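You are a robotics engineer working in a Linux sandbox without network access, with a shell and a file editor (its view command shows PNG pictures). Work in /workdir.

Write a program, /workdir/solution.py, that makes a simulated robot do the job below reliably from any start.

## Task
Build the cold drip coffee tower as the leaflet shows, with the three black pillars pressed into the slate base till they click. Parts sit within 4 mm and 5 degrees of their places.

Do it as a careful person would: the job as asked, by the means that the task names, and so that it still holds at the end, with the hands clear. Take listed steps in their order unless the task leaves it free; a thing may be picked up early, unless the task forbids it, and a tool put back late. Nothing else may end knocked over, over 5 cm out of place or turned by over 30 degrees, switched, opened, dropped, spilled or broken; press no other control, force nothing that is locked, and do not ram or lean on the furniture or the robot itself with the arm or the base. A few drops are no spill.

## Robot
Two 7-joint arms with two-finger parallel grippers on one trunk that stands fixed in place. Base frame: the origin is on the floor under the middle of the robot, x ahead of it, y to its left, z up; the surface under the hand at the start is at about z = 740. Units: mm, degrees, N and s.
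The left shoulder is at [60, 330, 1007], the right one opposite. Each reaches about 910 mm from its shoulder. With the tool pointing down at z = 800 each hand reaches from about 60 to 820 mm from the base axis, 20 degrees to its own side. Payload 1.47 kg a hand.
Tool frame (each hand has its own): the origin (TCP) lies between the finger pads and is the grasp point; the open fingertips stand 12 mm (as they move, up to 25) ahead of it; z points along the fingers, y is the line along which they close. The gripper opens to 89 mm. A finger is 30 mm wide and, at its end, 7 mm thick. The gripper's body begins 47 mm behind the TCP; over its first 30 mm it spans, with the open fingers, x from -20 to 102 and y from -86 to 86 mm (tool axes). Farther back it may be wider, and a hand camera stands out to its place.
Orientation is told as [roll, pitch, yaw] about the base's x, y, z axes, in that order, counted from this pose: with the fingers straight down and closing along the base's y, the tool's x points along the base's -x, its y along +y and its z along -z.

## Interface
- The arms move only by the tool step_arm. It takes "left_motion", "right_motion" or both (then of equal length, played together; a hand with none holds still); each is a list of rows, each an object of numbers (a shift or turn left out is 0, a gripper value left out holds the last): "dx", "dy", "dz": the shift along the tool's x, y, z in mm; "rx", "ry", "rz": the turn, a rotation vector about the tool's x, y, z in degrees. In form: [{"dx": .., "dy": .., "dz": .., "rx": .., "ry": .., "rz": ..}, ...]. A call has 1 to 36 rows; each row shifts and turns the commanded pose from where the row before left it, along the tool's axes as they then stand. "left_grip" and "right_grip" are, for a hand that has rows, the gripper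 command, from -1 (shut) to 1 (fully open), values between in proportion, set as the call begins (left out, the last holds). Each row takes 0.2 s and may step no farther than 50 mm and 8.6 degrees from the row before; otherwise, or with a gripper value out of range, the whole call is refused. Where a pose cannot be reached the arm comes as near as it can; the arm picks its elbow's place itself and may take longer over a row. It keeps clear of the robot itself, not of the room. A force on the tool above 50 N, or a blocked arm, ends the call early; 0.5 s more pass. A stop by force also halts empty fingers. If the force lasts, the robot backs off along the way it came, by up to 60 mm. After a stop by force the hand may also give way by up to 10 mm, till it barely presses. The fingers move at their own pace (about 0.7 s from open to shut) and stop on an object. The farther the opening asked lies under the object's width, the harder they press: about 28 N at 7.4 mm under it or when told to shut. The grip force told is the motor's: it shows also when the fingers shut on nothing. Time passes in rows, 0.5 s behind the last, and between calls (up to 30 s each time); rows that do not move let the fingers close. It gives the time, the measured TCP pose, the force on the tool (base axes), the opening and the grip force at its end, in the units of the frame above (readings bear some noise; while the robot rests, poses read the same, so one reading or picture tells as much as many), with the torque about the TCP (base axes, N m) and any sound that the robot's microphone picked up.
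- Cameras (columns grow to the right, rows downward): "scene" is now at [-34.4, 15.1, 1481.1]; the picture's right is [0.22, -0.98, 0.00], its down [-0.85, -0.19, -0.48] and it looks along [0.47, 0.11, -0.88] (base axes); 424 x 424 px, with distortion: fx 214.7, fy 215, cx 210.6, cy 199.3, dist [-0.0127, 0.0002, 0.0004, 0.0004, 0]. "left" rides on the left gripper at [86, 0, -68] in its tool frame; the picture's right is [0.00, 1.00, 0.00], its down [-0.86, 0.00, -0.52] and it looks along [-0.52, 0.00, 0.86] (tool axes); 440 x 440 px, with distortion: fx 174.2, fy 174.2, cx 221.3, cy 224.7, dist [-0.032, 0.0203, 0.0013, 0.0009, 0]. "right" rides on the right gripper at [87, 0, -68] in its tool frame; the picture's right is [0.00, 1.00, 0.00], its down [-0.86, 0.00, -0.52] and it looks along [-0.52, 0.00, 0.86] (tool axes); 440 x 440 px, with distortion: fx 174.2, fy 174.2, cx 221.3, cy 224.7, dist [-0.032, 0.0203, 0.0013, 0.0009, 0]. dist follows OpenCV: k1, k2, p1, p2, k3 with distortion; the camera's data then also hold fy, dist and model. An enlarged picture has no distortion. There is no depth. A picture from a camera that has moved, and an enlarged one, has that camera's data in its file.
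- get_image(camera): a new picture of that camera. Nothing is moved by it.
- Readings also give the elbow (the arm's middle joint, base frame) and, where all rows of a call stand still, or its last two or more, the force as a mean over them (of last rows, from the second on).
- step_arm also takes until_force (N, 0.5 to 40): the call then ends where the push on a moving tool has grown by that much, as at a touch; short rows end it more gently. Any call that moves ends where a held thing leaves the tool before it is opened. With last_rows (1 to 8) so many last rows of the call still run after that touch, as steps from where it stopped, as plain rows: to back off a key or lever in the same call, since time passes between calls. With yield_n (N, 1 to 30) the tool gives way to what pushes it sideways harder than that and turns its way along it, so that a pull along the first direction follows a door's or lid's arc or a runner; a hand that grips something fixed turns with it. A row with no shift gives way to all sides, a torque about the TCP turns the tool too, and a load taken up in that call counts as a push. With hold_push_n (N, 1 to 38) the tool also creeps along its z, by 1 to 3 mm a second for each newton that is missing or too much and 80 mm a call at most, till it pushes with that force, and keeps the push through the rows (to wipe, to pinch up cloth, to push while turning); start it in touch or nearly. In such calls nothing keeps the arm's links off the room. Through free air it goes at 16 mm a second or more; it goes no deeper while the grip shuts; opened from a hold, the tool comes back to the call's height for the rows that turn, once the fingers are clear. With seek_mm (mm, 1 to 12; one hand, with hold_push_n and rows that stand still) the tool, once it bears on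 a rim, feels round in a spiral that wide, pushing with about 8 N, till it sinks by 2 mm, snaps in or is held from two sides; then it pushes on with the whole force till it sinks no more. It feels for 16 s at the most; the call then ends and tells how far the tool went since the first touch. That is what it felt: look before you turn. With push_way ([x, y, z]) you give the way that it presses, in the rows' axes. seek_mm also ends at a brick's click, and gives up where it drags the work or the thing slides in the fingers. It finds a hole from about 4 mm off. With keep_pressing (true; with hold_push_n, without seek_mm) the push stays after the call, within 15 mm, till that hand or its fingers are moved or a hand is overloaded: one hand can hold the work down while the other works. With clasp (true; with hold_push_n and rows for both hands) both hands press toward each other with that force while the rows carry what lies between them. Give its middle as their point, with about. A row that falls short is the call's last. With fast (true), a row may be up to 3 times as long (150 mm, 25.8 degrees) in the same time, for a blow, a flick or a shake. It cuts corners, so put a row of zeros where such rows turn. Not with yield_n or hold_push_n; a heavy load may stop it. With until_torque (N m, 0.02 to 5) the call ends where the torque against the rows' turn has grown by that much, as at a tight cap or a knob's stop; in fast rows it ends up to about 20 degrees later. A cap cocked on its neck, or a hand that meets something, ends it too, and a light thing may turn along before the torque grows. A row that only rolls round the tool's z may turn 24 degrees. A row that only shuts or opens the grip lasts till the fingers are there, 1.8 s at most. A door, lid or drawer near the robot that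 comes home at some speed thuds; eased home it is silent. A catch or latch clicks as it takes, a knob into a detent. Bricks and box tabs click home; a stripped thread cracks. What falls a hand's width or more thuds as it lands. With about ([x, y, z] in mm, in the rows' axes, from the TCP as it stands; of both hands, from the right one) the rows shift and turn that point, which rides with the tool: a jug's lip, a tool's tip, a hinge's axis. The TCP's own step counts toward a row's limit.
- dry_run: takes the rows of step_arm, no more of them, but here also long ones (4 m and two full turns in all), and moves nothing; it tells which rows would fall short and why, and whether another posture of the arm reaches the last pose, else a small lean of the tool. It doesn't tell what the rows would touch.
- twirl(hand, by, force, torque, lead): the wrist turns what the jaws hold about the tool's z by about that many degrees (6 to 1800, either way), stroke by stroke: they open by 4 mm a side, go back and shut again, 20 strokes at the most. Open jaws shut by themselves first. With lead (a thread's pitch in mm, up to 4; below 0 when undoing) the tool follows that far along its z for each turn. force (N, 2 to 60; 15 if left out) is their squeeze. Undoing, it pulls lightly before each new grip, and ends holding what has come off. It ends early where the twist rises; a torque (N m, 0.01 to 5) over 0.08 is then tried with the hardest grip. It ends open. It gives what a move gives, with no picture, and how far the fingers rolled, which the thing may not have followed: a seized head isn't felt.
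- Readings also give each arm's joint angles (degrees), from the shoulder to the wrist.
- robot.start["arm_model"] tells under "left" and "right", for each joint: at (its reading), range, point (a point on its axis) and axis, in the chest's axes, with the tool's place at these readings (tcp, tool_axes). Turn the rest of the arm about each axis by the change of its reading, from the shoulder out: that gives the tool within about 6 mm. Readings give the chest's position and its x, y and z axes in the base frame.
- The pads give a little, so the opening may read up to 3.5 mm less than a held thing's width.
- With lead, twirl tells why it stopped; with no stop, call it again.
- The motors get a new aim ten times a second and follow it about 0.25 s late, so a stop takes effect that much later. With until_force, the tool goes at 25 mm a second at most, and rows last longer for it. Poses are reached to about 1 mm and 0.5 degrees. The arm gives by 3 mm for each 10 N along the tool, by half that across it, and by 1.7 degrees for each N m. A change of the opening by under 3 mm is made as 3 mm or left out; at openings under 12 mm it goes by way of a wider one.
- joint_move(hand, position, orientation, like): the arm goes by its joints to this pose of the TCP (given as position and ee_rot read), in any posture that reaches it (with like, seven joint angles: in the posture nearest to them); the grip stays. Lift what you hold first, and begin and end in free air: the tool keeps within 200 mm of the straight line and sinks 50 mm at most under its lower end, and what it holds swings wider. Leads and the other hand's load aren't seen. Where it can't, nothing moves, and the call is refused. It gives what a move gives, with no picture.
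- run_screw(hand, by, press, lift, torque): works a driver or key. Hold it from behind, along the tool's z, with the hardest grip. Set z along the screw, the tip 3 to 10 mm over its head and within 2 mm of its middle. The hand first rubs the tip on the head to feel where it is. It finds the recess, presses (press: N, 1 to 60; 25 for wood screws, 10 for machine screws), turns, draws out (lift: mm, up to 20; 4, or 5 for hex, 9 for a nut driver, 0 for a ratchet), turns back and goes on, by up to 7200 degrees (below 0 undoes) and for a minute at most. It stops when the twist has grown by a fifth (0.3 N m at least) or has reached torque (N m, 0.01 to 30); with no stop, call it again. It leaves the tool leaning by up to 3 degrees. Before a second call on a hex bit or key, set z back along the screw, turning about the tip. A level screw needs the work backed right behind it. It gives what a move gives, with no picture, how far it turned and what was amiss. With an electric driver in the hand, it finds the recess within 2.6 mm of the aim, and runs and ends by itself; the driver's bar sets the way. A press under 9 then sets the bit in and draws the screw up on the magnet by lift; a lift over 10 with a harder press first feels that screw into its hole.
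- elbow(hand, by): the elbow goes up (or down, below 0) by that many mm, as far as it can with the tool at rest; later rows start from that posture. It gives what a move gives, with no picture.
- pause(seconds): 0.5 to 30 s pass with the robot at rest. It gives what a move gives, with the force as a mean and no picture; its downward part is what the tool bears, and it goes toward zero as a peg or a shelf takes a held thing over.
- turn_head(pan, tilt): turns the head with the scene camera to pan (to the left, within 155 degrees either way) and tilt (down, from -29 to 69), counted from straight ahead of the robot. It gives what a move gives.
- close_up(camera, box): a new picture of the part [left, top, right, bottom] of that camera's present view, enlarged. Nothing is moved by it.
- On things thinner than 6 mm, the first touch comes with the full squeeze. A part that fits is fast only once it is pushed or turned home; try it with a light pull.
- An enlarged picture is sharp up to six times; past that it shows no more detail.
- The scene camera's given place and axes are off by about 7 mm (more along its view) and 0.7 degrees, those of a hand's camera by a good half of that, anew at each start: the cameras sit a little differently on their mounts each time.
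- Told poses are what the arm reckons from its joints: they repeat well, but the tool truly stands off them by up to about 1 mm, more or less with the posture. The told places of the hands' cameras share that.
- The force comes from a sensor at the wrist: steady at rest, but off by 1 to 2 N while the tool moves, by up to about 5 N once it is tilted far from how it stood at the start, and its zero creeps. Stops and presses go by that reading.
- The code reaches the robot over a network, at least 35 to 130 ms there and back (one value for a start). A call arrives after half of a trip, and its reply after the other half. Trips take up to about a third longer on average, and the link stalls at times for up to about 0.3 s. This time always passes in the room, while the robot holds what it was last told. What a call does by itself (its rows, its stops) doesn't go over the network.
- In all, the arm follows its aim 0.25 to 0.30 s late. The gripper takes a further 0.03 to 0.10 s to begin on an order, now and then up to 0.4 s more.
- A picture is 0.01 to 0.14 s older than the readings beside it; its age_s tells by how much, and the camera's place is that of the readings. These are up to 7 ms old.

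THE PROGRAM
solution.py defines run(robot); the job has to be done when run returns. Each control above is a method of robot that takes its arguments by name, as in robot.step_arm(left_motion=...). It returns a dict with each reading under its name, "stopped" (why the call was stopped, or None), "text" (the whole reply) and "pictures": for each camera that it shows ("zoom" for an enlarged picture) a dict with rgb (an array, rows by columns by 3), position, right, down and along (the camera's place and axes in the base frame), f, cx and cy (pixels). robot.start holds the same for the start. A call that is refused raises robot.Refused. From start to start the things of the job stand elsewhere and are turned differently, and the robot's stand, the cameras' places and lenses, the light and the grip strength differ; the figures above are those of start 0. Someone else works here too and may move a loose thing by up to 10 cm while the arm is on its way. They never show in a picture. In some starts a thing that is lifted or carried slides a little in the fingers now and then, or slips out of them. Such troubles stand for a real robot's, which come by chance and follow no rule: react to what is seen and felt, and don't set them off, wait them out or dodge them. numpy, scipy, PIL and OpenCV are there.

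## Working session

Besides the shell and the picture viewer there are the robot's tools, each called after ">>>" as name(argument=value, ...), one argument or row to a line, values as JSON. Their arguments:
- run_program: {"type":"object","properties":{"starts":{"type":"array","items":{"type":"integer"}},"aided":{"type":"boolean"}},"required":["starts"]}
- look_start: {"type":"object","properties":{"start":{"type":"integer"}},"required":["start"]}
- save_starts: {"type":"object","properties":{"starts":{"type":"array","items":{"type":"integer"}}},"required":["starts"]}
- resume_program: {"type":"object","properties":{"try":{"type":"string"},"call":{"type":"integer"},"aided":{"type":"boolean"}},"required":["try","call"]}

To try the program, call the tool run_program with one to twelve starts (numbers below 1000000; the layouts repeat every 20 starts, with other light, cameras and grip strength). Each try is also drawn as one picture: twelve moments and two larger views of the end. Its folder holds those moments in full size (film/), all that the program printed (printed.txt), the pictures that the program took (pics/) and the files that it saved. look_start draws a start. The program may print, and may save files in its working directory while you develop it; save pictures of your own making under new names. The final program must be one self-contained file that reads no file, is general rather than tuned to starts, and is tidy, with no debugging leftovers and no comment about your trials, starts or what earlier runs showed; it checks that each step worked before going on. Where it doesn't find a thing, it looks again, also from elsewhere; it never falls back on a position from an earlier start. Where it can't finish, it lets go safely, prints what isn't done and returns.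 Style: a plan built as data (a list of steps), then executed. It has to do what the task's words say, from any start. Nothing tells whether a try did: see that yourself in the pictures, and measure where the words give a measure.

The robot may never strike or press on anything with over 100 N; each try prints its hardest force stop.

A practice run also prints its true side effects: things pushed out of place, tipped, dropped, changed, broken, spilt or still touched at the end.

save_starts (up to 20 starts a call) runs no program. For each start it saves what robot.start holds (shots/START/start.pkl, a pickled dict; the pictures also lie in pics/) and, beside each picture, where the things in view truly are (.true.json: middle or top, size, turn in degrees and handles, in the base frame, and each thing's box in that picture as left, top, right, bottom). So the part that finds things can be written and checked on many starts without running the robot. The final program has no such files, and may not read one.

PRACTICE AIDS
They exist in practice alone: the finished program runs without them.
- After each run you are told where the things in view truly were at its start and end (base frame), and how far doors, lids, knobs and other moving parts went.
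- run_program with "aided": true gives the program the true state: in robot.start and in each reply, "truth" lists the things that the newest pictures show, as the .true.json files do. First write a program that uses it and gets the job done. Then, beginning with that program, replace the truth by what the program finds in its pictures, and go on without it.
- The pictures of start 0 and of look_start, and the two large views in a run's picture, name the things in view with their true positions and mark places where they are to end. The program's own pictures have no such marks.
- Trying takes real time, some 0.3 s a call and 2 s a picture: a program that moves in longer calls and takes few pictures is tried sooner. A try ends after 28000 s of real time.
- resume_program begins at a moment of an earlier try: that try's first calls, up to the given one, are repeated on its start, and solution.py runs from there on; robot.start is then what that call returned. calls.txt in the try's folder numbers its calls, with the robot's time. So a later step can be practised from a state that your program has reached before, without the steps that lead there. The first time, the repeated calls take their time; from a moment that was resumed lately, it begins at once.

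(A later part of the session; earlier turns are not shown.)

```bash
cd /workdir && cat src/a_head.py src/b_shapes.py src/c_arm.py
```

```text
"""Builds the cold drip coffee tower with two arms. Lengths are in mm, angles in degrees, forces in N."""
from dataclasses import dataclass, replace
from functools import cached_property, lru_cache
from itertools import pairwise, product

import cv2
import numpy as np
from scipy.ndimage import map_coordinates
from scipy.optimize import least_squares
from scipy.spatial.transform import Rotation


class Failure(Exception):
    """Something did not work out; the step it belongs to may be tried again."""


class Gone(Failure):
    """A thing is nowhere on the table, so it is no use trying again."""


# ---------------------------------------------------------------- poses (4 x 4 matrices)

def shift(x=0.0, y=0.0, z=0.0):
    pose = np.eye(4)
    pose[:3, 3] = x, y, z
    return pose


def turn(x=0.0, y=0.0, z=0.0):
    """The pose that turns by a rotation vector."""
    pose = np.eye(4)
    pose[:3, :3] = Rotation.from_rotvec([x, y, z], degrees=True).as_matrix()
    return pose


def raised(pose, by):
    return shift(z=by) @ pose


def displacements(changes):
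    """A pose for each row of three shifts and a rotation vector."""
    poses = np.tile(np.eye(4), (len(changes), 1, 1))
    poses[:, :3, 3], poses[:, :3, :3] = changes[:, :3], Rotation.from_rotvec(changes[:, 3:], degrees=True).as_matrix()
    return poses


def inverse(pose):
    return np.linalg.inv(pose)


def apply(pose, points):
    """The points as one pose, or each of a stack of poses, carries them."""
    points = np.asarray(points, float)
    origin = pose[..., :3, 3] if points.ndim == 1 else pose[..., None, :3, 3]
    return points @ np.swapaxes(pose[..., :3, :3], -1, -2) + origin


def rotation_vector(pose):
    return Rotation.from_matrix(pose[..., :3, :3]).as_rotvec(degrees=True)


def length(vectors):
    return np.linalg.norm(vectors, axis=-1)


def unit(vectors):
    return vectors / np.maximum(length(vectors)[..., None], 1e-9)


def distance(a, b):
    return float(length(a[:3, 3] - b[:3, 3]))


def bearing(vectors):
    return np.degrees(np.arctan2(vectors[..., 1], vectors[..., 0]))


def wrapped(angle):
    return (angle + 180) % 360 - 180


def tilt(pose):
    return np.degrees(np.arccos(np.clip(pose[..., 2, 2], -1, 1)))


def upright(pose):
    """The pose with its place and yaw, but without its tilt."""
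    return shift(*pose[:3, 3]) @ turn(z=bearing(pose[:3, 0]))


def blend(a, b, share):
    """The pose at a share of the straight way from a to b."""
    pose = a @ turn(*rotation_vector(inverse(a) @ b) * share)
    pose[:3, 3] = a[:3, 3] + (b[:3, 3] - a[:3, 3]) * share
    return pose


FINGERS_DOWN = turn(y=180)


def tool_turn(heading, lean):
    """Fingers down with the camera on the side of the heading, then leant so that they point that way."""
    return turn(z=heading + 180) @ turn(y=lean) @ FINGERS_DOWN


def heading_of(tools):
    """Where the camera's side of the hand points once the fingers are swung straight down."""
    return np.degrees(np.arctan2(tools[..., 1, 0] + tools[..., 0, 1], tools[..., 0, 0] - tools[..., 1, 1]))
# ---------------------------------------------------------------- what the things are like

TABLE = 740.0


@dataclass(frozen=True)
class Solid:
    """An upright prism with round corners; without straight sides it is a cylinder."""
    low: float
    high: float
    radius: float
    colour: str = ""
    straight: tuple = (0.0, 0.0)
    centre: tuple = (0.0, 0.0)
    bevel: float = 0.0

    def shifted(self, x, y, z):
        return replace(self, low=self.low + z, high=self.high + z, centre=(self.centre[0] + x, self.centre[1] + y))

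    def side_distance(self, points):
        """How far the points lie outside of the outline, seen from above."""
        over = np.abs(points[..., :2] - self.centre) - self.straight
        return length(np.maximum(over, 0)) + np.minimum(over.max(-1), 0) - self.radius

    def outline(self, z, density, inset=0.0):
        """Evenly spaced points all round at a height, with the outline's direction at each."""
        angles = np.linspace(0, 2 * np.pi, 1441)
        outward = np.stack([np.cos(angles + 1e-6), np.sin(angles + 1e-6)], 1)
        ring = self.centre + np.sign(outward) * self.straight + (self.radius - inset) * outward
        along = np.r_[0, np.cumsum(length(np.diff(ring, axis=0)))]
        count = int(density * np.sqrt(along[-1]))
        at = (np.arange(count) + 0.5) / count * along[-1]
        points, ahead = (np.stack([np.interp(s, along, ring[:, 0]), np.interp(s, along, ring[:, 1]),
                                   np.full(count, float(z))], 1) for s in (at, at + 0.01))
        return points, unit(ahead - points)

    def hides(self, points, eye):
        """Which of the points it hides from the eye."""
        middle = np.array([*self.centre, (self.low + self.high - self.bevel) / 2])
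        half = np.array([*np.add(self.straight, self.radius), (self.high - self.bevel - self.low) / 2]) - 0.2
        start, ray = points - middle, eye - points + 1e-9
        one, other = (-half - start) / ray, (half - start) / ray
        enters = np.maximum(np.minimum(one, other).max(-1), 0)
        leaves = np.minimum(np.maximum(one, other).min(-1), 1)
        nearest = np.clip(-(start * ray)[..., :2].sum(-1) / (ray * ray)[..., :2].sum(-1), enters, leaves)
        return (enters < leaves) & (self.side_distance(points + nearest[..., None] * ray) < -0.15)


def block(x, y, z, colour="", radius=0.0):
    """The solid that spans three ranges."""
    return Solid(*z, radius, colour, ((x[1] - x[0]) / 2 - radius, (y[1] - y[0]) / 2 - radius),
                 (sum(x) / 2, sum(y) / 2))


def circle(z, radius, centre=(0.0, 0.0)):
    return Solid(z, z, radius, centre=centre)


@dataclass(frozen=True)
class Kind:
    """A kind of thing. `marks` are outlines that show on it besides the edges of its solids. The fingertips go to
    `grip`, where it is `width` thick, opened wider by `room`. It enters its seat with the point at height `foot`,
    lies `packed` over the table in its holder, and may rest tilted by about `wobble`."""
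    name: str
    solids: tuple
    marks: tuple = ()
    width: float = 0.0
    grip: tuple = (0.0, 0.0, 0.0)
    room: float = 24.0
    foot: float = 0.0
    packed: float = 8.0
    wobble: float = 1.0
    flank_step: float = 3.0

    @cached_property
    def round(self):
        return not any(any(solid.straight) for solid in self.solids)

    @cached_property
    def height(self):
        return max(solid.high for solid in self.solids)

    @cached_property
    def overlap(self):
        """How much of its height lies between the fingers."""
        return self.height - self.grip[2]

    @cached_property
    def radius(self):
        return max(solid.radius + length(np.abs(solid.centre) + solid.straight) for solid in self.solids)

    @cached_property
    def skin(self):
        """Points on its surface."""
        return np.vstack([solid.outline(z, 1.8)[0] for solid in self.solids
                          for z in np.linspace(solid.low, solid.high, 2 + int(solid.high - solid.low) // 20)])

    @cached_property
    def edges(self):
        """Points on its edges, with the edge's direction at each."""
        outlines = [(mark, mark.high, 0) for mark in self.marks]
        for solid in self.solids:
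            outlines += [(solid, solid.low, 0), (solid, solid.high - solid.bevel, 0)]
            outlines += [(solid, solid.high, solid.bevel)] * (solid.bevel > 0)
        return [np.vstack(each) for each in zip(*(solid.outline(z, 3.5, inset) for solid, z, inset in outlines))]

    @cached_property
    def paint(self):
        """Points on each coloured solid, with their colour."""
        paint = []
        for solid in self.solids:
            slim = self.round and solid.radius <= 12
            for z in np.arange(solid.high - 2, solid.low, -20) if solid.colour in COLOURS else ():
                paint.append((solid.colour, solid.outline(z if slim else solid.high - solid.bevel, 0.6, 2)[0]))
        return paint

    def contours(self, eyes, every):
        """For each place of an eye: points on the edges and flanks, their directions, and which of them face it."""
        points, directions = (np.tile(each, (len(eyes), 1, 1)) for each in self.edges)
        for solid in self.solids:
            heights = np.arange(solid.low + 1.5, solid.high - solid.bevel - 1, self.flank_step)
            if self.round and len(heights) * self.flank_step > 6:
                aside = np.arccos(np.minimum(solid.radius / length(eyes[:, :2]), 1))
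                angles = np.radians(bearing(eyes))[:, None] + aside[:, None] * np.repeat([1, -1], len(heights))
                flanks = np.stack(np.broadcast_arrays(solid.radius * np.cos(angles), solid.radius * np.sin(angles),
                                                      np.tile(heights, 2)), -1)
                points = np.hstack([points, flanks])
                directions = np.hstack([directions, np.broadcast_to([0.0, 0.0, 1.0], flanks.shape)])
        return points[:, ::every], directions[:, ::every], ~self.hides(points[:, ::every], eyes[:, None])

    def hides(self, points, eye):
        hidden = np.zeros(points.shape[:-1], bool)
        for solid in self.solids:
            if solid.colour not in CLEAR:
                hidden |= solid.hides(points, eye)
        return hidden


# The logarithms of red / green, blue / green and green, and how much each of them may vary.
COLOURS = {
    "bamboo": ((0.16, -0.34, 5.1), (0.09, 0.11, 0.4)),
    "black": ((0.15, -0.30, 2.9), (0.30, 0.40, 0.6)),
    "blue": ((-0.28, 0.14, 4.3), (0.18, 0.20, 0.6)),
    "brass": ((0.36, -0.80, 4.5), (0.18, 0.28, 0.8)),
    "grounds": ((0.28, -0.16, 3.5), (0.14, 0.16, 0.4)),
    "slate": ((-0.03, 0.07, 4.2), (0.09, 0.10, 0.6)),
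    "teal": ((-0.20, -0.17, 4.3), (0.25, 0.18, 0.7)),
    "walnut": ((0.38, -0.25, 4.2), (0.12, 0.15, 0.6)),
    "white": ((0.02, -0.03, 5.3), (0.09, 0.10, 0.5)),
}
CLEAR = ("air", "glass", "teal", "blue")
PILLAR_SPOTS = ((-62.0, -22.0), (62.0, -22.0), (0.0, 56.0))

BASE = Kind("slate base",
            (block((-85, 85), (-65, 80), (0, 24), "slate", 4), Solid(24, 30, 34, "brass")),
            (circle(30, 31), block((-30.2, 30.2), (-57.3, -45.2), (24, 24.3)),
             *(circle(24, 5.3, spot) for spot in PILLAR_SPOTS)),
            packed=0, wobble=0.1)
DECK = Kind("walnut deck",
            (block((-77, 77), (-40, 71), (0, 10), "walnut", 10),),
            (circle(10, 20.7), *(circle(10, 5.8, spot) for spot in PILLAR_SPOTS)),
            width=50, grip=(0, 46, 1), room=16, packed=20, wobble=0.5)
BLACK_PILLAR = Kind("black pillar",
                    (Solid(0, 12, 5, "brass"), Solid(12, 107, 8.9, "black", bevel=0.4),
                     Solid(107, 130, 5, "brass", bevel=2)),
                    width=18, grip=(0, 0, 72), packed=10)
BRASS_PILLAR = Kind("brass pillar",
                    (Solid(0, 85, 9, "brass", bevel=0.5), Solid(85, 99, 5, "brass", bevel=2.2)),
                    width=18, grip=(0, 0, 42))
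BEAKER = Kind("glass beaker",
              (Solid(0, 61.5, 29, "glass"), Solid(61.5, 67.5, 29.5, "teal")),
              (circle(4, 27), circle(68, 27), *(circle(z, 29.2) for z in (21, 34, 47))),
              width=58, grip=(0, 0, 44), room=20)
CUP = Kind("grounds cup",
           (Solid(0, 22, 20, "grounds"), Solid(22, 27, 27, "brass"), Solid(27, 67, 24, "glass"),
            Solid(27, 50, 21.4, "grounds")),
           (circle(67, 22),),
           width=48, grip=(0, 0, 44), room=20, packed=24)
SCREEN = Kind("drip screen",
              (Solid(0, 3, 20.5, "white"), Solid(3, 26, 6, "white", bevel=2)),
              width=12, grip=(0, 0, 16), wobble=4)
TANK = Kind("water tank",
            (Solid(0, 14, 5, "brass"), Solid(14, 34, 20, "blue"), Solid(34, 96, 30, "blue")),
            (circle(37.5, 27.6), circle(96, 28)),
            width=60, grip=(0, 0, 70), room=20, foot=25, packed=12)
LID = Kind("tank lid",
           (Solid(0, 7, 27, "walnut"), Solid(7, 13, 30, "walnut", bevel=2), Solid(13, 31, 8, "brass", bevel=3)),
           width=16, grip=(0, 0, 17), wobble=4)
PILLARS = (BLACK_PILLAR, BRASS_PILLAR)

BOARD = block((-160, 160), (-125, 125), (0, 8), "bamboo", 12)
PEG_BOARD = Kind("bamboo peg board", (BOARD, block((-24, 150), (-118, -50), (8, 46), "bamboo")))
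RACK_BOARD = Kind("bamboo rack board", (BOARD,))
HOLDER = Kind("pillar holder", (Solid(0, 13, 11, "air"),))
CLUTTER = Kind("parts not yet made out", (block((-175, 175), (-140, 140), (0, 140), "air"),))
LEAFLET = Kind("leaflet", (block((0, 297), (-210, 210), (-3, 0), "white"),))
LEAFLET_LEAN = turn(y=-62)
LEAFLET_STAND = Kind("leaflet on its stand",
                     tuple(block((15 * n - 12, 300), (-225, 225), (0, 30 * n + 30), "air") for n in range(9)))
TABLE_TOP = Kind("table", (block((0, 2000), (-2000, 2000), (-30, 0)),))
KITS = {RACK_BOARD: (BLACK_PILLAR,) * 3 + (DECK,) * 2,
        PEG_BOARD: (BRASS_PILLAR,) * 3 + (CUP, TANK, LID, SCREEN, BEAKER)}


@dataclass(eq=False)
class Thing:
    kind: Kind
    pose: np.ndarray

    def point(self, z):
        return apply(self.pose, (0, 0, z))

    @property
    def fallen(self):
        return self.kind.round and tilt(self.pose) > 35

    @property
    def middle(self):
        return self.point(self.kind.height / 2)

    def with_riders(self, riders):
        """Its kind together with the flat ones among the things that it bears."""
        solids, marks = list(self.kind.solids), list(self.kind.marks)
        for rider in riders:
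            x, y, z = apply(inverse(self.pose), rider.point(0))
            if not rider.kind.round:
                solids += [solid.shifted(x, y, z) for solid in rider.kind.solids]
                marks += [mark.shifted(x, y, z) for mark in rider.kind.marks]
        return replace(self.kind, solids=tuple(solids), marks=tuple(marks))

    def shadows(self):
        """Upright prisms that cover the thing from above, each with the pose of its frame."""
        for solid in self.kind.solids:
            if any(solid.straight):
                top = apply(self.pose, solid.outline(solid.high, 1)[0])[:, 2].max()
                frame = upright(self.pose)
                yield frame, Solid(0, top - frame[2, 3], solid.radius, "", solid.straight, solid.centre)
            else:
                a, b = self.point(solid.low), self.point(solid.high)
                top = abs(b - a)[2] / 2 + solid.radius * length(self.pose[:2, 2])
                yield (shift(*(a + b) / 2) @ turn(z=bearing(b - a)),
                       Solid(0, top, solid.radius, "", (length((b - a)[:2]) / 2, 0)))


def gaps(points, things, within):
    """For each prism near the points: how far they are beside it, and how far above it."""
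    flat = points.reshape(-1, 3)
    low, high = flat.min(0), flat.max(0)
    for thing in things:
        for frame, solid in thing.shadows():
            if solid.side_distance(apply(inverse(frame), (low + high) / 2)) < length((high - low)[:2]) / 2 + within:
                local = apply(inverse(frame), flat).reshape(points.shape)
                yield solid.side_distance(local), local[..., 2] - solid.high


def clearance(points, things, most=100.0):
    """The least room round each set of points as it comes straight down to where it is."""
    least = np.full(len(points), most)
    for beside, above in gaps(points, things, most):
        least = np.minimum(least, np.maximum(beside, above).min(-1))
    return least


def lift_needed(points, things, margin):
    """How far each set of points has to rise to pass over the things."""
    lift = np.zeros(len(points))
    for beside, above in gaps(points, things, margin):
        lift = np.maximum(lift, np.where(beside < margin, margin - above, 0).max(-1))
    return lift


# ---------------------------------------------------------------- what the hand is like

def fingertip(opening):
    """How far the fingertips stand ahead of the TCP."""
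    return float(np.sqrt(55 ** 2 - max(opening / 2 - 9, 0) ** 2) - 30)


@lru_cache
def hand_blocks(opening):
    tip, inner = fingertip(opening), opening / 2
    finger = [((-15, 15), (inner, inner + 7), (tip - 42, tip)),
              ((-8, 8), (inner, inner + 13), (tip - 45, tip - 9)),
              ((-16, 16), (inner, inner + 24), (tip - 58, tip - 34)),
              ((-16, 16), (inner, inner + 48), (tip - 90, tip - 56))]
    mirrored = [(x, (-y[1], -y[0]), z) for x, y, z in finger]
    body = [((-22, 22), (-48, 48), (-80, -47)), ((-37, 37), (-52, 52), (-150, -75)),
            ((-58, -30), (-20, 20), (-120, -80)), ((-48, 48), (-48, 48), (-200, -140))]
    camera = [((30, 104), (-25, 25), (-110, -52))]
    return tuple(block(*spans) for spans in finger + mirrored + body + camera)


@lru_cache
def hand_skin(opening):
    """Points on the hand's edges and front faces, in the tool's frame."""
    points = []
    for solid in hand_blocks(opening):
        spacing = 7 if solid.high > -25 else 14
        spans = [(c - s, c + s) for c, s in zip(solid.centre, solid.straight)] + [(solid.low, solid.high)]
        grid = np.array(list(product(*(np.linspace(a, b, 2 + int((b - a) / spacing)) for a, b in spans))))
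        on_face = np.isclose(grid[..., None], spans).any(-1)
        points.append(grid[(on_face.sum(1) > 1) | np.isclose(grid[:, 2], solid.high)])
    return np.vstack(points)


def grasp_pose(kind, spin, lean, higher=0.0):
    """The tool's pose in a part's frame. A leaning hand takes the part near its fingers' lower corner."""
    toward_corner = max(0.0, 15 - 4 / np.sin(np.radians(max(abs(lean), 1)))) * np.sign(lean)
    return raised(shift(*kind.grip), higher) @ tool_turn(spin, lean) @ shift(toward_corner, 0, -fingertip(kind.width))


def side_grasp(kind, spin, lean, height, reach):
    """The tool's pose in a round part's frame to hold it from the side. The fingers `reach` past its axis."""
    beyond_axis = min(kind.radius - 2.5, reach) - 15 * abs(np.cos(np.radians(lean)))
    depth = beyond_axis / abs(np.sin(np.radians(lean))) - fingertip(2 * kind.radius)
    return shift(z=height) @ tool_turn(spin, lean) @ shift(z=depth)


def is_sideways(grasp):
    return tilt(grasp) < 125


def jaw_width(kind, grasp):
    return 2 * kind.radius if is_sideways(grasp) else kind.width


def jaw_opening(kind, grasp):
    return round(jaw_width(kind, grasp) + (14 if is_sideways(grasp) else kind.room))


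def room_between_hands(kind, given, grasps):
    """For each grasp, the least room to a hand that holds the part, as the one comes and the other leaves."""
    giver = hand_skin(jaw_opening(kind, given))
    poses = (given, shift(z=-35) @ given, given @ shift(z=-50))
    points = apply(inverse(grasps), np.vstack([apply(pose, giver) for pose in poses]))
    heights = points[..., 2]
    return np.min([np.maximum(solid.side_distance(points), np.maximum(solid.low - heights, heights - solid.high))
                   for solid in hand_blocks(jaw_opening(kind, grasps[0]))], axis=(0, 2))
# ---------------------------------------------------------------- an arm

STILL = {"dz": 0.0}
SLIDE = 14.0


class Arm:
    """One arm: its readings, a model of its joints, and its moves. `aim` is the pose that it was last told,
    `load` the thing in its hand, `hold` that thing's pose in the tool's frame, `gripped` the opening that goes with it,
    and `source` the tool's pose for putting it back."""

    def __init__(self, robot, side):
        self.robot, self.side = robot, side
        model, chest = robot.start["arm_model"][side], np.array(robot.start["chest position"])
        self.model_joints, self.limits = np.array(model["at"]), np.array(model["range"])
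        self.pivots, self.axes = np.array(model["point"]) + chest, unit(np.array(model["axis"]))
        self.model_pose = shift(*(model["tcp"] + chest))
        self.model_pose[:3, :3] = Rotation.from_matrix(np.transpose(model["tool_axes"])).as_matrix()
        self.shoulder = self.pivots[0]
        self.inward = -np.sign(self.shoulder[1])
        self.load = self.hold = self.gripped = self.source = None
        self.clicked = False
        self.read(robot.start)
        self.aim = self.pose
        self.camera = Camera(robot, self)

    def read(self, reply):
        def value(name):
            return np.array(reply[f"{self.side}_{name}"], float)

        self.pose = shift(*value("position"))
        self.pose[:3, :3] = Rotation.from_euler("xyz", value("ee_rot"), degrees=True).as_matrix() @ FINGERS_DOWN[:3, :3]
        self.joints, self.opening = value("joint angles"), float(value("opening"))
        self.force = value("ft_force")
        self.clicked |= "snap" in reply.get("text", "")
        if self.load:
            self.load.pose = self.pose @ self.hold
        return reply

    def step(self, rows, **options):
        return self.read(self.robot.step_arm(**{f"{self.side}_motion": rows}, **options))

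    def forward(self, joints):
        """The tool's poses, and the joints' pivots and axes, for a stack of joint angles."""
        carried = np.tile(np.eye(4), (len(joints), 1, 1))
        pivots, axes = [], []
        for pivot, axis, angles in zip(self.pivots, self.axes, (joints - self.model_joints).T):
            pivots.append(apply(carried, pivot))
            axes.append(carried[:, :3, :3] @ axis)
            carried[:, :3, :3] = carried[:, :3, :3] @ Rotation.from_rotvec(np.outer(angles, axis), True).as_matrix()
            carried[:, :3, 3] = pivots[-1] - carried[:, :3, :3] @ pivot
        return carried @ self.model_pose, np.stack(pivots, 1), np.stack(axes, 1)

    def postures(self, poses):
        """Joint angles with the elbow up for a stack of poses, the joints' pivots, and how awkward each posture is."""
        joints = np.tile([0.0, 20, 0, 90, 0, 90, 0], (len(poses), 1))
        joints[:, 0] = bearing(poses[:, :3, 3] - self.shoulder) * self.axes[0, 2]
        joints[:, 6] = self.twist(poses) * -np.sign(self.axes[6] @ self.model_pose[:3, 2])
        free = [0, 1, 3, 4, 5, 6]
        for _ in range(25):
            reached, pivots, axes = self.forward(joints)
            error = np.hstack([(poses[:, :3, 3] - reached[:, :3, 3]) / 300,
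                               np.radians(rotation_vector(poses @ inverse(reached)))])
            effect = np.concatenate([np.cross(axes, reached[:, None, :3, 3] - pivots) / 300, axes], 2)[:, free]
            change = np.linalg.solve(effect @ effect.swapaxes(1, 2) + 1e-3 * np.eye(6), effect @ error[..., None])
            joints[:, free] += np.clip(np.degrees(change[..., 0]), -15, 15)
        spare = np.minimum(joints - self.limits[:, 0], self.limits[:, 1] - joints).min(1)
        stretch = length(pivots[:, 5] - self.shoulder)
        strain = (np.maximum(stretch - 590, 0) / 20) ** 2 + (np.maximum(40 - spare, 0) / 15) ** 2
        strain += (np.maximum(40 - joints[:, 5], 0) / 12) ** 2 + (joints[:, 4] / 45) ** 2
        strain[(length(error) > 0.003) | (spare < 2) | (stretch > 640) | (poses[:, 0, 3] < 240)] = np.inf
        return joints, pivots, strain

    def twist(self, poses):
        """How far the camera's side of the hand is turned from pointing away from the shoulder."""
        return wrapped(heading_of(poses) - bearing(poses[..., :3, 3] - self.shoulder))

    def facing_out(self, place, lean):
        return shift(*place) @ tool_turn(bearing(place - self.shoulder), lean)

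    def straight_way(self, goal):
        """Poses from the aim to the goal; the hand turns the way round that its last joint allows."""
        start = self.aim
        outward = bearing(np.array([start, goal])[:, :3, 3] - self.shoulder)
        yaw = self.twist(goal) - self.twist(start) + outward[1] - outward[0]
        unturned = shift(*goal[:3, 3]) @ turn(z=-yaw) @ shift(*-goal[:3, 3]) @ goal
        way = []
        for share in np.linspace(0, 1, 2 + int(distance(start, goal) / 15 + abs(yaw) / 6)):
            pose = blend(start, unturned, share)
            pose[:3, :3] = turn(z=yaw * share)[:3, :3] @ pose[:3, :3]
            way.append(pose)
        return np.array(way)

    def rows(self, poses, pace):
        """Rows from the aim through the poses, none longer than the pace."""
        poses = [self.aim, *poses]
        spans = [max(distance(a, b) / pace, length(rotation_vector(inverse(a) @ b)) / min(pace, 8), 1e-6)
                 for a, b in pairwise(poses)]
        rows_to = np.cumsum([0, *spans])
        places = np.interp(np.linspace(0, rows_to[-1], int(rows_to[-1]) + 2), rows_to, np.arange(len(poses)))
        legs = np.minimum(places.astype(int), len(poses) - 2)
        way = [blend(poses[leg], poses[leg + 1], place - leg) for leg, place in zip(legs, places)]
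        steps = [inverse(a) @ b for a, b in pairwise(way)]
        return [dict(zip(("dx", "dy", "dz", "rx", "ry", "rz"), map(float, (*step[:3, 3], *rotation_vector(step)))))
                for step in steps]

    def move(self, *poses, pace=30.0, **options):
        """Goes through the poses, and tells what stopped the move, if anything did."""
        rows = self.rows(poses, pace) + [STILL]
        for part in np.array_split(rows, -(-len(rows) // 36)):
            reply = self.step(list(part), **options)
            stopped = reply["stopped"] or ("out of reach" if "out of reach" in reply["text"] else None)
            if stopped:
                break
        self.aim = self.pose if stopped else poses[-1]
        if self.load and self.opening < self.gripped - 4:
            raise Failure(f"the {self.load.kind.name} has slipped")
        return stopped

    def go(self, *poses, pace=30.0, **options):
        """A move through free air. After a push the arm's own aim may differ from ours, so a miss is made up for."""
        stopped = self.move(*poses, pace=pace, **options)
        if not stopped and distance(self.pose, poses[-1]) > 2.5:
            self.aim = self.pose
            stopped = self.move(poses[-1], pace=5, **options)
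        if distance(self.pose, poses[-1]) > 4:
            self.aim = self.pose
            raise Failure(f"the {self.side} arm did not get through ({stopped or 'it fell short'})")

    def correction(self, wanted, gain=1.0):
        """The aim that makes up for how far the tool stands off the wanted pose."""
        return self.aim @ blend(np.eye(4), inverse(self.pose) @ wanted, gain)

    def settle(self, wanted, point):
        """Brings a point that rides with the tool over its wanted place, as nearly as the arm's coarse steps allow."""
        for _ in range(3):
            error = (apply(wanted, point) - apply(self.pose, point))[:2]
            if length(error) < 0.6:
                return
            self.move(shift(*0.8 * error) @ self.aim, pace=4)

    @property
    def foot(self):
        """The point with which the load enters its seat, in the tool's frame."""
        return apply(self.hold, (0, 0, self.load.kind.foot))

    def gap(self, pose):
        return self.pose[2, 3] - pose[2, 3]

    def push(self, seated, force):
        """Presses the load down till it clicks or the force is reached, and keeps it upright as the arm bends."""
        line = shift(*(apply(self.pose, self.foot) - apply(seated, self.foot))[:2]) @ seated
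        while self.force[2] < force and self.gap(line) > -4 and not self.clicked:
            if self.move(raised(self.correction(raised(line, self.gap(line)), 0.7), -2), pace=6):
                return
        if self.clicked:
            self.move(raised(self.correction(raised(line, self.gap(line)), 0.7), -2.5), pace=6)

    def seek(self):
        """Feels round for a hole under the load."""
        reply = self.step([STILL] * 5, hold_push_n=6, seek_mm=4, push_way=(-self.aim[2, :3]).tolist())
        if not reply["stopped"]:
            self.move(raised(self.aim, 5), pace=3)
        self.aim = self.pose

    def rest(self):
        self.read(self.robot.pause(seconds=1))

    def grip(self, opening):
        self.step([STILL], **{f"{self.side}_grip": float(np.clip(opening / 44.5 - 1, -1, 1))})

    def release(self):
        kind, self.load = self.load.kind, None
        self.grip(jaw_opening(kind, self.hold))

    def swing_to(self, pose):
        """Goes by the joints to the elbow-up posture of a pose in free air."""
        turned = Rotation.from_matrix((pose @ FINGERS_DOWN)[:3, :3]).as_euler("xyz", degrees=True)
        self.read(self.robot.joint_move(hand=self.side, position=pose[:3, 3].tolist(), orientation=turned.tolist(),
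                                        like=self.postures(pose[None])[0][0].tolist()))
        self.aim = pose

    def load_space(self):
        """Points on the load as it was last seen, and as it would be after sliding down in the fingers."""
        return np.vstack([apply(raised(self.load.pose, -slide), self.load.kind.skin) for slide in (0, SLIDE)])

    def skin(self):
        """Points round the hand and what it holds, in the tool's frame."""
        points = hand_skin(round(self.opening))
        return np.vstack([points, apply(inverse(self.pose), self.load_space())]) if self.load else points
```

```bash
cd /workdir && cat src/d_view.py src/e_fit.py
```

```text
# ---------------------------------------------------------------- pictures

def camera_pose(picture):
    """The camera's told pose: x to the right of the picture, y down it, z along the view."""
    pose = shift(*picture["position"])
    axes = np.transpose([picture["right"], picture["down"], picture["along"]])
    pose[:3, :3] = Rotation.from_matrix(axes).as_matrix()
    return pose


class Camera:
    """A hand's camera. `error` is how it truly sits against where it is told to be."""

    def __init__(self, robot, arm):
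        self.robot, self.arm = robot, arm
        self.lens = robot.start["pictures"][arm.side]
        self.mount = inverse(arm.pose) @ camera_pose(self.lens)
        self.error = np.eye(4)

    def look(self, points):
        """An enlarged picture that holds the points."""
        local = apply(inverse(self.arm.pose @ self.mount @ self.error), points)
        pixels = local[:, :2] / np.maximum(local[:, 2:], 20) * self.lens["f"] + (self.lens["cx"], self.lens["cy"])
        size = len(self.lens["rgb"])
        pixels = np.clip(pixels, 0, size)
        half = float(np.clip(np.ptp(pixels, axis=0).max() / 2 + 8, size / 10, size / 2))
        u, v = np.clip((pixels.min(0) + pixels.max(0)) / 2, half, size - half).tolist()
        reply = self.robot.close_up(camera=self.arm.side, box=[u - half, v - half, u + half, v + half])
        return View(self, reply["pictures"]["zoom"])

    def look_at(self, *things):
        return self.look(np.vstack([apply(thing.pose, thing.kind.skin) for thing in things]))


class View:
    """A picture with all that is needed to say where a point shows in it. Pixels are complex: column + row * i."""

    def __init__(self, camera, picture):
        self.camera, self.told = camera, camera_pose(picture)
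        self.focal, self.centre = picture["f"], complex(picture["cx"], picture["cy"])
        self.rgb = np.asarray(picture["rgb"], np.float32)
        self.hand = Thing(Kind("hand", hand_blocks(round(camera.arm.opening))[:-1]), self.told @ inverse(camera.mount))
        self.edges = self.find_edges()
        self.maps, self.unexplained = {}, np.ones(self.edges.shape, np.float32)

    @property
    def pose(self):
        return self.told @ self.camera.error

    def project(self, points):
        local = apply(inverse(self.pose), points)
        return (local[..., 0] + 1j * local[..., 1]) / np.maximum(local[..., 2], 1) * self.focal + self.centre

    def find_edges(self):
        """On the crest of each edge, the square of its normal; it fades where the edge is soft or faint."""
        smooth = cv2.GaussianBlur(self.rgb, (0, 0), 1.0)
        slopes = cv2.Sobel(smooth, cv2.CV_32F, 1, 0) + 1j * cv2.Sobel(smooth, cv2.CV_32F, 0, 1)
        squares = (slopes ** 2).sum(2)
        strength, normals = np.sqrt(np.abs(squares)), np.exp(0.5j * np.angle(squares))
        rows, columns = np.indices(strength.shape)
        beside = [map_coordinates(strength, [rows + way * normals.imag, columns + way * normals.real], order=1)
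                  for way in (-1, 1, -2.5, 2.5)]
        sharpness = np.maximum(strength - np.minimum(*beside[2:]), 0) * (strength >= np.maximum(*beside[:2]))
        grain = 3 * np.percentile(strength, 35) + 1
        return (normals ** 2 * sharpness ** 2 / (sharpness ** 2 + grain ** 2)).astype(np.complex64)

    def leave_out(self, things):
        """Blanks the small solid things that are known, so that they are not taken for another."""
        for thing in things:
            for solid in thing.kind.solids if thing.kind.round else ():
                ends = (solid.low - 1.5, solid.high + 1.5)
                rims = apply(thing.pose, np.vstack([solid.outline(z, 2, inset=-1.5)[0] for z in ends]))
                if solid.colour not in CLEAR and self.in_sight(rims, []).any():
                    pixels = self.project(rims).round()
                    cv2.fillConvexPoly(self.unexplained, cv2.convexHull(np.int32(np.c_[pixels.real, pixels.imag])), 0)
        self.edges, self.maps = self.edges * self.unexplained, {}

    def pixels_for(self, millimetres, poses):
        return round(millimetres * self.focal / length(poses[:, :3, 3] - self.pose[:3, 3]).mean())

    def edge_match(self, pixels, normals, spread):
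        """From -1 to 1: whether there is an edge with that normal within about `spread` pixels."""
        if spread not in self.maps:
            real, imaginary = (cv2.GaussianBlur(part, (0, 0), spread) for part in (self.edges.real, self.edges.imag))
            self.maps[spread] = (real + 1j * imaginary) * 2.5 * spread
        found = map_coordinates(self.maps[spread], [pixels.imag, pixels.real], order=1)
        return np.clip((found / normals ** 2).real, -1, 1)

    def colour_match(self, pixels, colour, spread):
        """From 0 to 1: whether the colour shows within `spread` pixels."""
        if (colour, spread) not in self.maps:
            red, green, blue = np.log(cv2.GaussianBlur(self.rgb, (0, 0), 0.8) + 4).transpose(2, 0, 1)
            usual, variation = COLOURS[colour]
            likeness = np.exp(-length((np.dstack([red - green, blue - green, green]) - usual) / variation) ** 2 / 2)
            self.maps[colour, spread] = cv2.dilate(likeness * self.unexplained, np.ones((2 * spread + 1,) * 2))
        return map_coordinates(self.maps[colour, spread], [pixels.imag, pixels.real], order=0)

    def contours(self, kind, poses, every=1):
        """Where a kind's contours would show for each pose: points, pixels, normals, and which face the camera."""
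        points, directions, facing = kind.contours(apply(inverse(poses), self.pose[:3, 3]), every)
        points, ahead = apply(poses, points), apply(poses, points + 0.1 * directions)
        pixels = self.project(points)
        return points, pixels, 1j * np.exp(1j * np.angle(self.project(ahead) - pixels)), facing

    def in_sight(self, points, others):
        """Which points lie in the picture, and not behind the hand or the other things."""
        pixels = self.project(points)
        free = (np.minimum(pixels.real, pixels.imag) > 3) & (np.maximum(pixels.real, pixels.imag) < len(self.rgb) - 4)
        for other in [self.hand, *others]:
            back = inverse(other.pose)
            free &= ~other.kind.hides(apply(back, points), apply(back, self.pose[:3, 3]))
        return free
# ---------------------------------------------------------------- finding a shape in pictures

@dataclass
class Match:
    """A pose, the share of its contours in sight that the pictures bear out, how many points are in sight,
    and how well the colours agree."""
    pose: np.ndarray
    share: float
    seen: int
    colour: float


@dataclass
class Search:
    """Looks for a kind near guessed poses. `slack` holds a guess's likely errors: three shifts and three turns,
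    along and about the axes of `pivot`. That is a pose in the thing's own frame, by default level at its middle."""
    kind: Kind
    views: list
    slack: tuple
    others: list = ()
    pivot: np.ndarray = None

    def varied(self, guesses, amounts):
        return guesses @ self.pivot @ displacements(amounts * self.slack) @ inverse(self.pivot)

    def colour_scores(self, poses, tolerance):
        scores = []
        for view, (colour, points) in product(self.views, self.kind.paint):
            spread = view.pixels_for(tolerance, poses) + 1
            scores.append(view.colour_match(view.project(apply(poses, points)), colour, spread).mean(1))
        return np.mean(scores, 0)

    def edge_scores(self, poses, tolerance, masks):
        found, expected, every = 0, 0, 3 if tolerance > 1 else 1
        for view, mask in zip(self.views, masks):
            _, pixels, normals, facing = view.contours(self.kind, poses, every)
            shown = facing & mask[:, ::every]
            matches = view.edge_match(pixels, normals, max(1, view.pixels_for(tolerance, poses)))
            found, expected = found + (matches * shown).sum(1), expected + shown.sum(1)
        return found / (expected + 1)

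    def run(self, *guesses):
        """Splits the ranges of error ever finer, following only the likeliest poses, and fits the best one."""
        guesses, self.slack = np.array(guesses), np.array(self.slack, float)
        if self.pivot is None:
            self.pivot = inverse(guesses[0]) @ shift(*apply(guesses[0], (0, 0, self.kind.height / 2)))
        if self.kind.round and tilt(guesses[0]) < 20:
            self.slack[5] = 0
        masks = [view.in_sight(view.contours(self.kind, guesses[:1])[0], self.others) | (len(guesses) > 1)
                 for view in self.views]
        skin = apply(inverse(self.pivot), self.kind.skin)
        levers = [np.radians(length(np.cross(axis, skin)).max()) for axis in np.eye(3)]
        reach = self.slack * (1, 1, 1, *levers)
        amounts, ranges = np.zeros((len(guesses), 6)), np.full(6, 2.0)
        while True:
            tolerance = (ranges * reach).max()
            if len(amounts) > 150 or tolerance < 0.7:
                poses = self.varied(guesses, amounts)
                scores = 0.3 * self.colour_scores(poses, tolerance) - 0.004 * length(amounts) ** 2
                likely = np.argsort(-scores)[:20000]
                for batch in np.array_split(likely, 1 + len(likely) // 1000):
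                    scores[batch] += self.edge_scores(poses[batch], 0.7 * tolerance, masks)
                best = likely[np.argsort(-scores[likely])[:150]]
                guesses, amounts = guesses[best], amounts[best]
            if tolerance < 0.7:
                return self.fit(guesses[0], amounts[0])
            widest = (ranges * reach).argmax()
            ranges[widest] /= 3
            steps = np.outer([-2, 0, 2], np.eye(6)[widest] * ranges)
            guesses, amounts = np.repeat(guesses, 3, 0), (amounts[:, None] + steps).reshape(-1, 6)

    def fit(self, guess, amounts):
        """Draws the contours onto the nearest edges, by weighted least squares."""
        steps = np.linspace(-2, 2, 33)
        for window in np.geomspace(1.0, 0.3, 6):
            pose = self.varied(guess, amounts[None])
            frame = pose[0] @ self.pivot
            information, pull, matched = np.eye(6), -amounts, []
            for view in self.views:
                points, pixels, normals, facing = view.contours(self.kind, pose)
                shown = facing & view.in_sight(points, self.others)
                points, pixels, normals = points[shown], pixels[shown], normals[shown]
                scale = view.focal / apply(inverse(view.pose), points)[:, 2]
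                offsets = np.outer(np.maximum(window * scale, 1.2), steps)
                matches = view.edge_match(pixels[:, None] + offsets * normals[:, None], normals[:, None], 0.8)
                matches = np.maximum(matches, 0) * np.exp(-steps ** 2 / 2)
                misses = offsets[np.arange(len(points)), matches.argmax(1)] / scale
                across = np.stack([((view.project(points + axis) - pixels) / normals).real / scale
                                   for axis in frame[:3, :3].T], 1)
                effects = np.hstack([across, np.radians(np.cross(apply(inverse(frame), points), across))]) * self.slack
                weighted = effects.T * matches.max(1) ** 2
                information, pull = information + weighted @ effects, pull + weighted @ misses
                matched.extend(matches.max(1))
            amounts = amounts + np.linalg.solve(information, pull)
        pose = self.varied(guess, amounts[None])
        return Match(pose[0], sum(matched) / (len(matched) + 5), len(matched), self.colour_scores(pose, 0)[0])


def grid(centre, spans, step):
    """Poses that cover a rectangle round a pose, in that pose's plane."""
    along, across = (np.arange(-span, span + step, step) for span in spans)
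    return centre @ displacements(np.array([(x, y, 0, 0, 0, 0) for x in along for y in across]))


def turned(poses, angles):
    """Each of the poses, turned about its upright axis by each of the angles."""
    return (poses[:, None] @ np.array([turn(z=angle) for angle in angles])).reshape(-1, 4, 4)
```

```bash
cd /workdir && cat src/f_scene.py
```

```text
# ---------------------------------------------------------------- what is where

SURE = 0.33


class Scene:
    """The things on the table, as far as the pictures have told. `tower` holds the parts in place, by their steps."""

    def __init__(self):
        self.table, self.base = Thing(TABLE_TOP, shift(z=TABLE)), None
        self.boards, self.parts, self.fixtures, self.tower = [], [], [], {}

    def besides(self, *left_out):
        things = [self.table, self.base, *self.boards, *self.parts, *self.fixtures]
        return [thing for thing in things if thing not in left_out]

    def board_of(self, arm):
        return min(self.boards, key=lambda board: arm.inward * board.pose[1, 3])

    def ground(self, points, *left_out):
        """The height of the topmost flat thing at each point."""
        flat = [thing for thing in self.besides(*left_out) if not thing.kind.round and thing not in self.fixtures]
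        return TABLE + lift_needed((points * (1, 1, 0) + (0, 0, TABLE))[:, None], flat, 0)

    # -- the first survey

    def find_furniture(self, views):
        """Finds the two boards, the base between them, and the leaflet behind them."""
        def on_table(kind, guesses, aside, askew, needed=SURE):
            match = Search(kind, views, (aside, aside, 1, 0, 0, askew)).run(*guesses)
            if match.share < needed:
                raise Failure(f"the {kind.name} is not to be seen")
            return upright(raised(match.pose, TABLE - match.pose[2, 3]))

        def wood(pose):
            points = grid(raised(pose, 30), (140, 100), 10)[:, :3, 3]
            return max(view.colour_match(view.project(points), "walnut", 0).mean() for view in views)

        places, plates = grid(shift(560, 0, TABLE), (250, 600), 16), []
        for _ in KITS:
            plates.append(on_table(RACK_BOARD, turned(places, range(0, 180, 6)), 4, 1.5))
            places = places[BOARD.side_distance(apply(inverse(plates[-1]), places[:, :3, 3])) > 240]
        between = shift(*np.mean(plates, 0)[:3, 3])
        base = on_table(BASE, turned(grid(between, (200, 160), 10), range(0, 360, 10)), 2.5, 2.5, needed=0.25)
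        behind = turned(grid(shift(280) @ between, (130, 250), 16), range(-30, 31, 3))
        leaflet = on_table(LEAFLET, behind @ LEAFLET_LEAN, 4, 0.8)
        self.base, self.parts = Thing(BASE, base), []
        self.boards = [Thing(kind, pose) for kind, pose in zip((PEG_BOARD, RACK_BOARD), sorted(plates, key=wood))]
        self.fixtures = [Thing(LEAFLET_STAND, leaflet), *(Thing(CLUTTER, pose) for pose in plates)]

    def calibrate(self, views):
        """Works out how a camera sits on its hand, and where the base is, from several views of the base."""
        camera, points = views[0].camera, BASE.solids[0].outline(24, 0.5)[0]

        def misses(change):
            camera.error, moved = displacements(change.reshape(2, 6))
            placed = apply(guess @ moved, points)
            errors = np.ravel([(view.project(placed) - pixels) / view.focal * distance(view.pose, guess)
                               for view, pixels in shown])
            return np.r_[errors.real, errors.imag, change / (4, 4, 4, 0.5, 0.5, 0.5, 50, 50, 0.5, 0.1, 0.1, 20)]

        for slack, needed in (((8, 8, 4, 0.4, 0.4, 1.5), 2), ((3, 3, 2, 0.4, 0.4, 1), 3)):
            guess = self.base.pose
            matches = [Search(BASE, [view], slack).run(guess) for view in views]
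            shown = [(view, view.project(apply(match.pose, points)))
                     for view, match in zip(views, matches) if match.share > 0.55]
            if len(shown) < needed:
                raise Failure("the base is not where it seemed to be")
            camera.error, moved = displacements(least_squares(misses, np.zeros(12), loss="soft_l1").x.reshape(2, 6))
            self.base.pose = guess @ moved

    def find_kit(self, board, views):
        """Finds the parts that come on a board."""
        match = Search(RACK_BOARD, views, (5, 5, 0, 0, 0, 1)).run(board.pose)
        found = []
        for kind in KITS[board.kind]:
            places = grid(raised(board.pose, kind.packed), *(((230, 195), 6) if kind.round else ((130, 90), 10)))
            guesses = self.vacant(kind, places if kind.round else turned(places, range(0, 360, 10)), found)
            best = self.best_of(kind, views, guesses, 1.5 * kind.wobble, found)
            if best.share < SURE or best.colour < 0.12:
                raise Failure(f"a {kind.name} is not to be seen")
            found.append(Thing(kind, best.pose))
        self.fixtures = [thing for thing in self.fixtures if distance(thing.pose, board.pose) > 1]
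        self.fixtures += [Thing(HOLDER, upright(part.pose)) for part in found if part.kind in PILLARS]
        board.pose = match.pose if match.share > SURE else board.pose
        for part in found:
            if part.kind is CUP and apply(inverse(board.pose), part.middle)[1] > 0:
                board.pose = board.pose @ turn(z=180)
        self.parts += found
        for part in found:
            self.bring_to_rest(part)

    # -- searching

    def vacant(self, kind, poses, parts):
        """The poses at which a thing would not stand inside one of the parts."""
        middles = apply(poses, (0, 0, kind.height / 2))
        free = np.ones(len(poses), bool)
        for part in parts:
            if part.kind.round == kind.round:
                free &= length((middles - part.middle)[:, :2]) > min(kind.radius, part.kind.radius, 50) + 10
        return poses[free]

    def best_of(self, kind, views, guesses, wobble, others):
        """What the views bear out best near a grid of guesses."""
        aside = 1.5 if kind.round else 2.5
        return Search(kind, views, (aside, aside, 1.5 + wobble / 4, wobble, wobble, 3), others).run(*guesses)

    def bring_to_rest(self, thing):
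        """A thing that seems all but upright, on the ground or in its holder, is taken to be just so."""
        levels = np.array([TABLE + thing.kind.packed, *self.ground(thing.middle[None], thing)])
        level = levels[(np.abs(levels - thing.pose[2, 3]) + (0, 1.5)).argmin()]
        if tilt(thing.pose) < 2 + thing.kind.wobble / 2 and abs(level - thing.pose[2, 3]) < 4:
            thing.pose = upright(shift(*thing.middle[:2], level) @ turn(z=bearing(thing.pose[:3, 0])))

    def best_lying(self, kind, views, guesses, others):
        """A round thing on its side is found by its flanks; its ends then tell which way round it lies."""
        rough = self.best_of(replace(kind, flank_step=kind.radius / 11), views, guesses, 7, others).pose
        ways = product((rough, rough @ shift(z=kind.height) @ turn(y=180)), range(-16, 17, 4))
        return Search(kind, views, (1,) * 6, others).run(*(way @ shift(z=along) for way, along in ways))

    def sightings(self, thing, views, centre, span):
        """Where a thing that was moved or has fallen may be, the likeliest first: below its last place, or round
        a centre. The base is looked for together with the tower, which hides much of it."""
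        def resting(lean, levels):
            leaning = turn(y=lean) @ shift(z=-kind.height / 2)
            places[:, 2, 3] = levels - apply(leaning, kind.skin)[:, 2].min()
            return turned(places, range(0, 360, 12) if lean or not kind.round else (0,)) @ leaning

        riders = list(self.tower.values()) if thing is self.base else []
        kind, others = thing.with_riders(riders) if riders else thing.kind, self.besides(thing, *riders)
        parts = [part for part in self.parts if part in others]
        for view in views:
            view.leave_out(parts)
        places = grid(shift(*centre), (span, span), 6 if kind.round else 10)
        if thing is self.base:
            return [self.best_of(kind, views, resting(0, TABLE), kind.wobble, others)]
        ground = self.ground(places[:, :3, 3], thing)
        choices = [resting(lean, ground) for lean in ((0, 30, 130) if kind.round else (0,))]
        choices = [self.vacant(kind, guesses, parts) for guesses in (resting(0, TABLE + kind.packed), *choices)]
        choices.append(np.vstack([grid(shift(z=-fall), (12, 12), 6) for fall in range(0, 160, 8)]) @ thing.pose)
        matches = [self.best_of(kind, views, guesses, 7, others) for guesses in choices if len(guesses)]
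        matches += [self.best_lying(kind, views, resting(lean, ground), others) for lean in (60, 90) if kind.round]
        return sorted(matches, key=lambda match: -match.share * min(match.seen / 200, 1) - match.colour / 2)

    # -- close looks

    def measure(self, arm, things):
        """Refines the things' poses from a close picture. Returns those that do not show where they should."""
        view, missing = arm.camera.look_at(*things), []
        for thing in things:
            slack = (3, 3, 0.7, thing.kind.wobble, thing.kind.wobble, 1)
            match = Search(thing.kind, [view], slack, self.besides(thing)).run(thing.pose)
            if match.share > SURE:
                thing.pose = match.pose
            elif match.seen > 25 or len(things) == 1:
                missing.append(thing)
        return missing

    def measure_load(self, arm):
        """Finds how the load sits in the fingers: it may have slid or swung between them."""
        def near(pose, slack=(2.5, 0.8, 1.5, 0.5, 2.5, 0.5)):
            return Search(load.kind, [view], slack, pivot=inverse(pose) @ pads).run(pose)

        load, view = arm.load, arm.camera.look(arm.load_space())
        pads = arm.pose @ shift(z=fingertip(arm.opening) - 12)
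        match = near(load.pose)
        slides = np.arange(0, load.kind.overlap, 7)
        others = [near(raised(load.pose, -slide), (3, 0.8, 3, 1.5, 8, 0.5)) for slide in slides]
        other = near(near(max(others, key=lambda other: other.share).pose).pose)
        match, arm.gripped = other if other.share > match.share + 0.04 else match, arm.opening
        if match.share > SURE:
            load.pose, hold = match.pose, inverse(arm.pose) @ match.pose
            arm.source, arm.hold = arm.source @ arm.hold @ inverse(hold), hold
```

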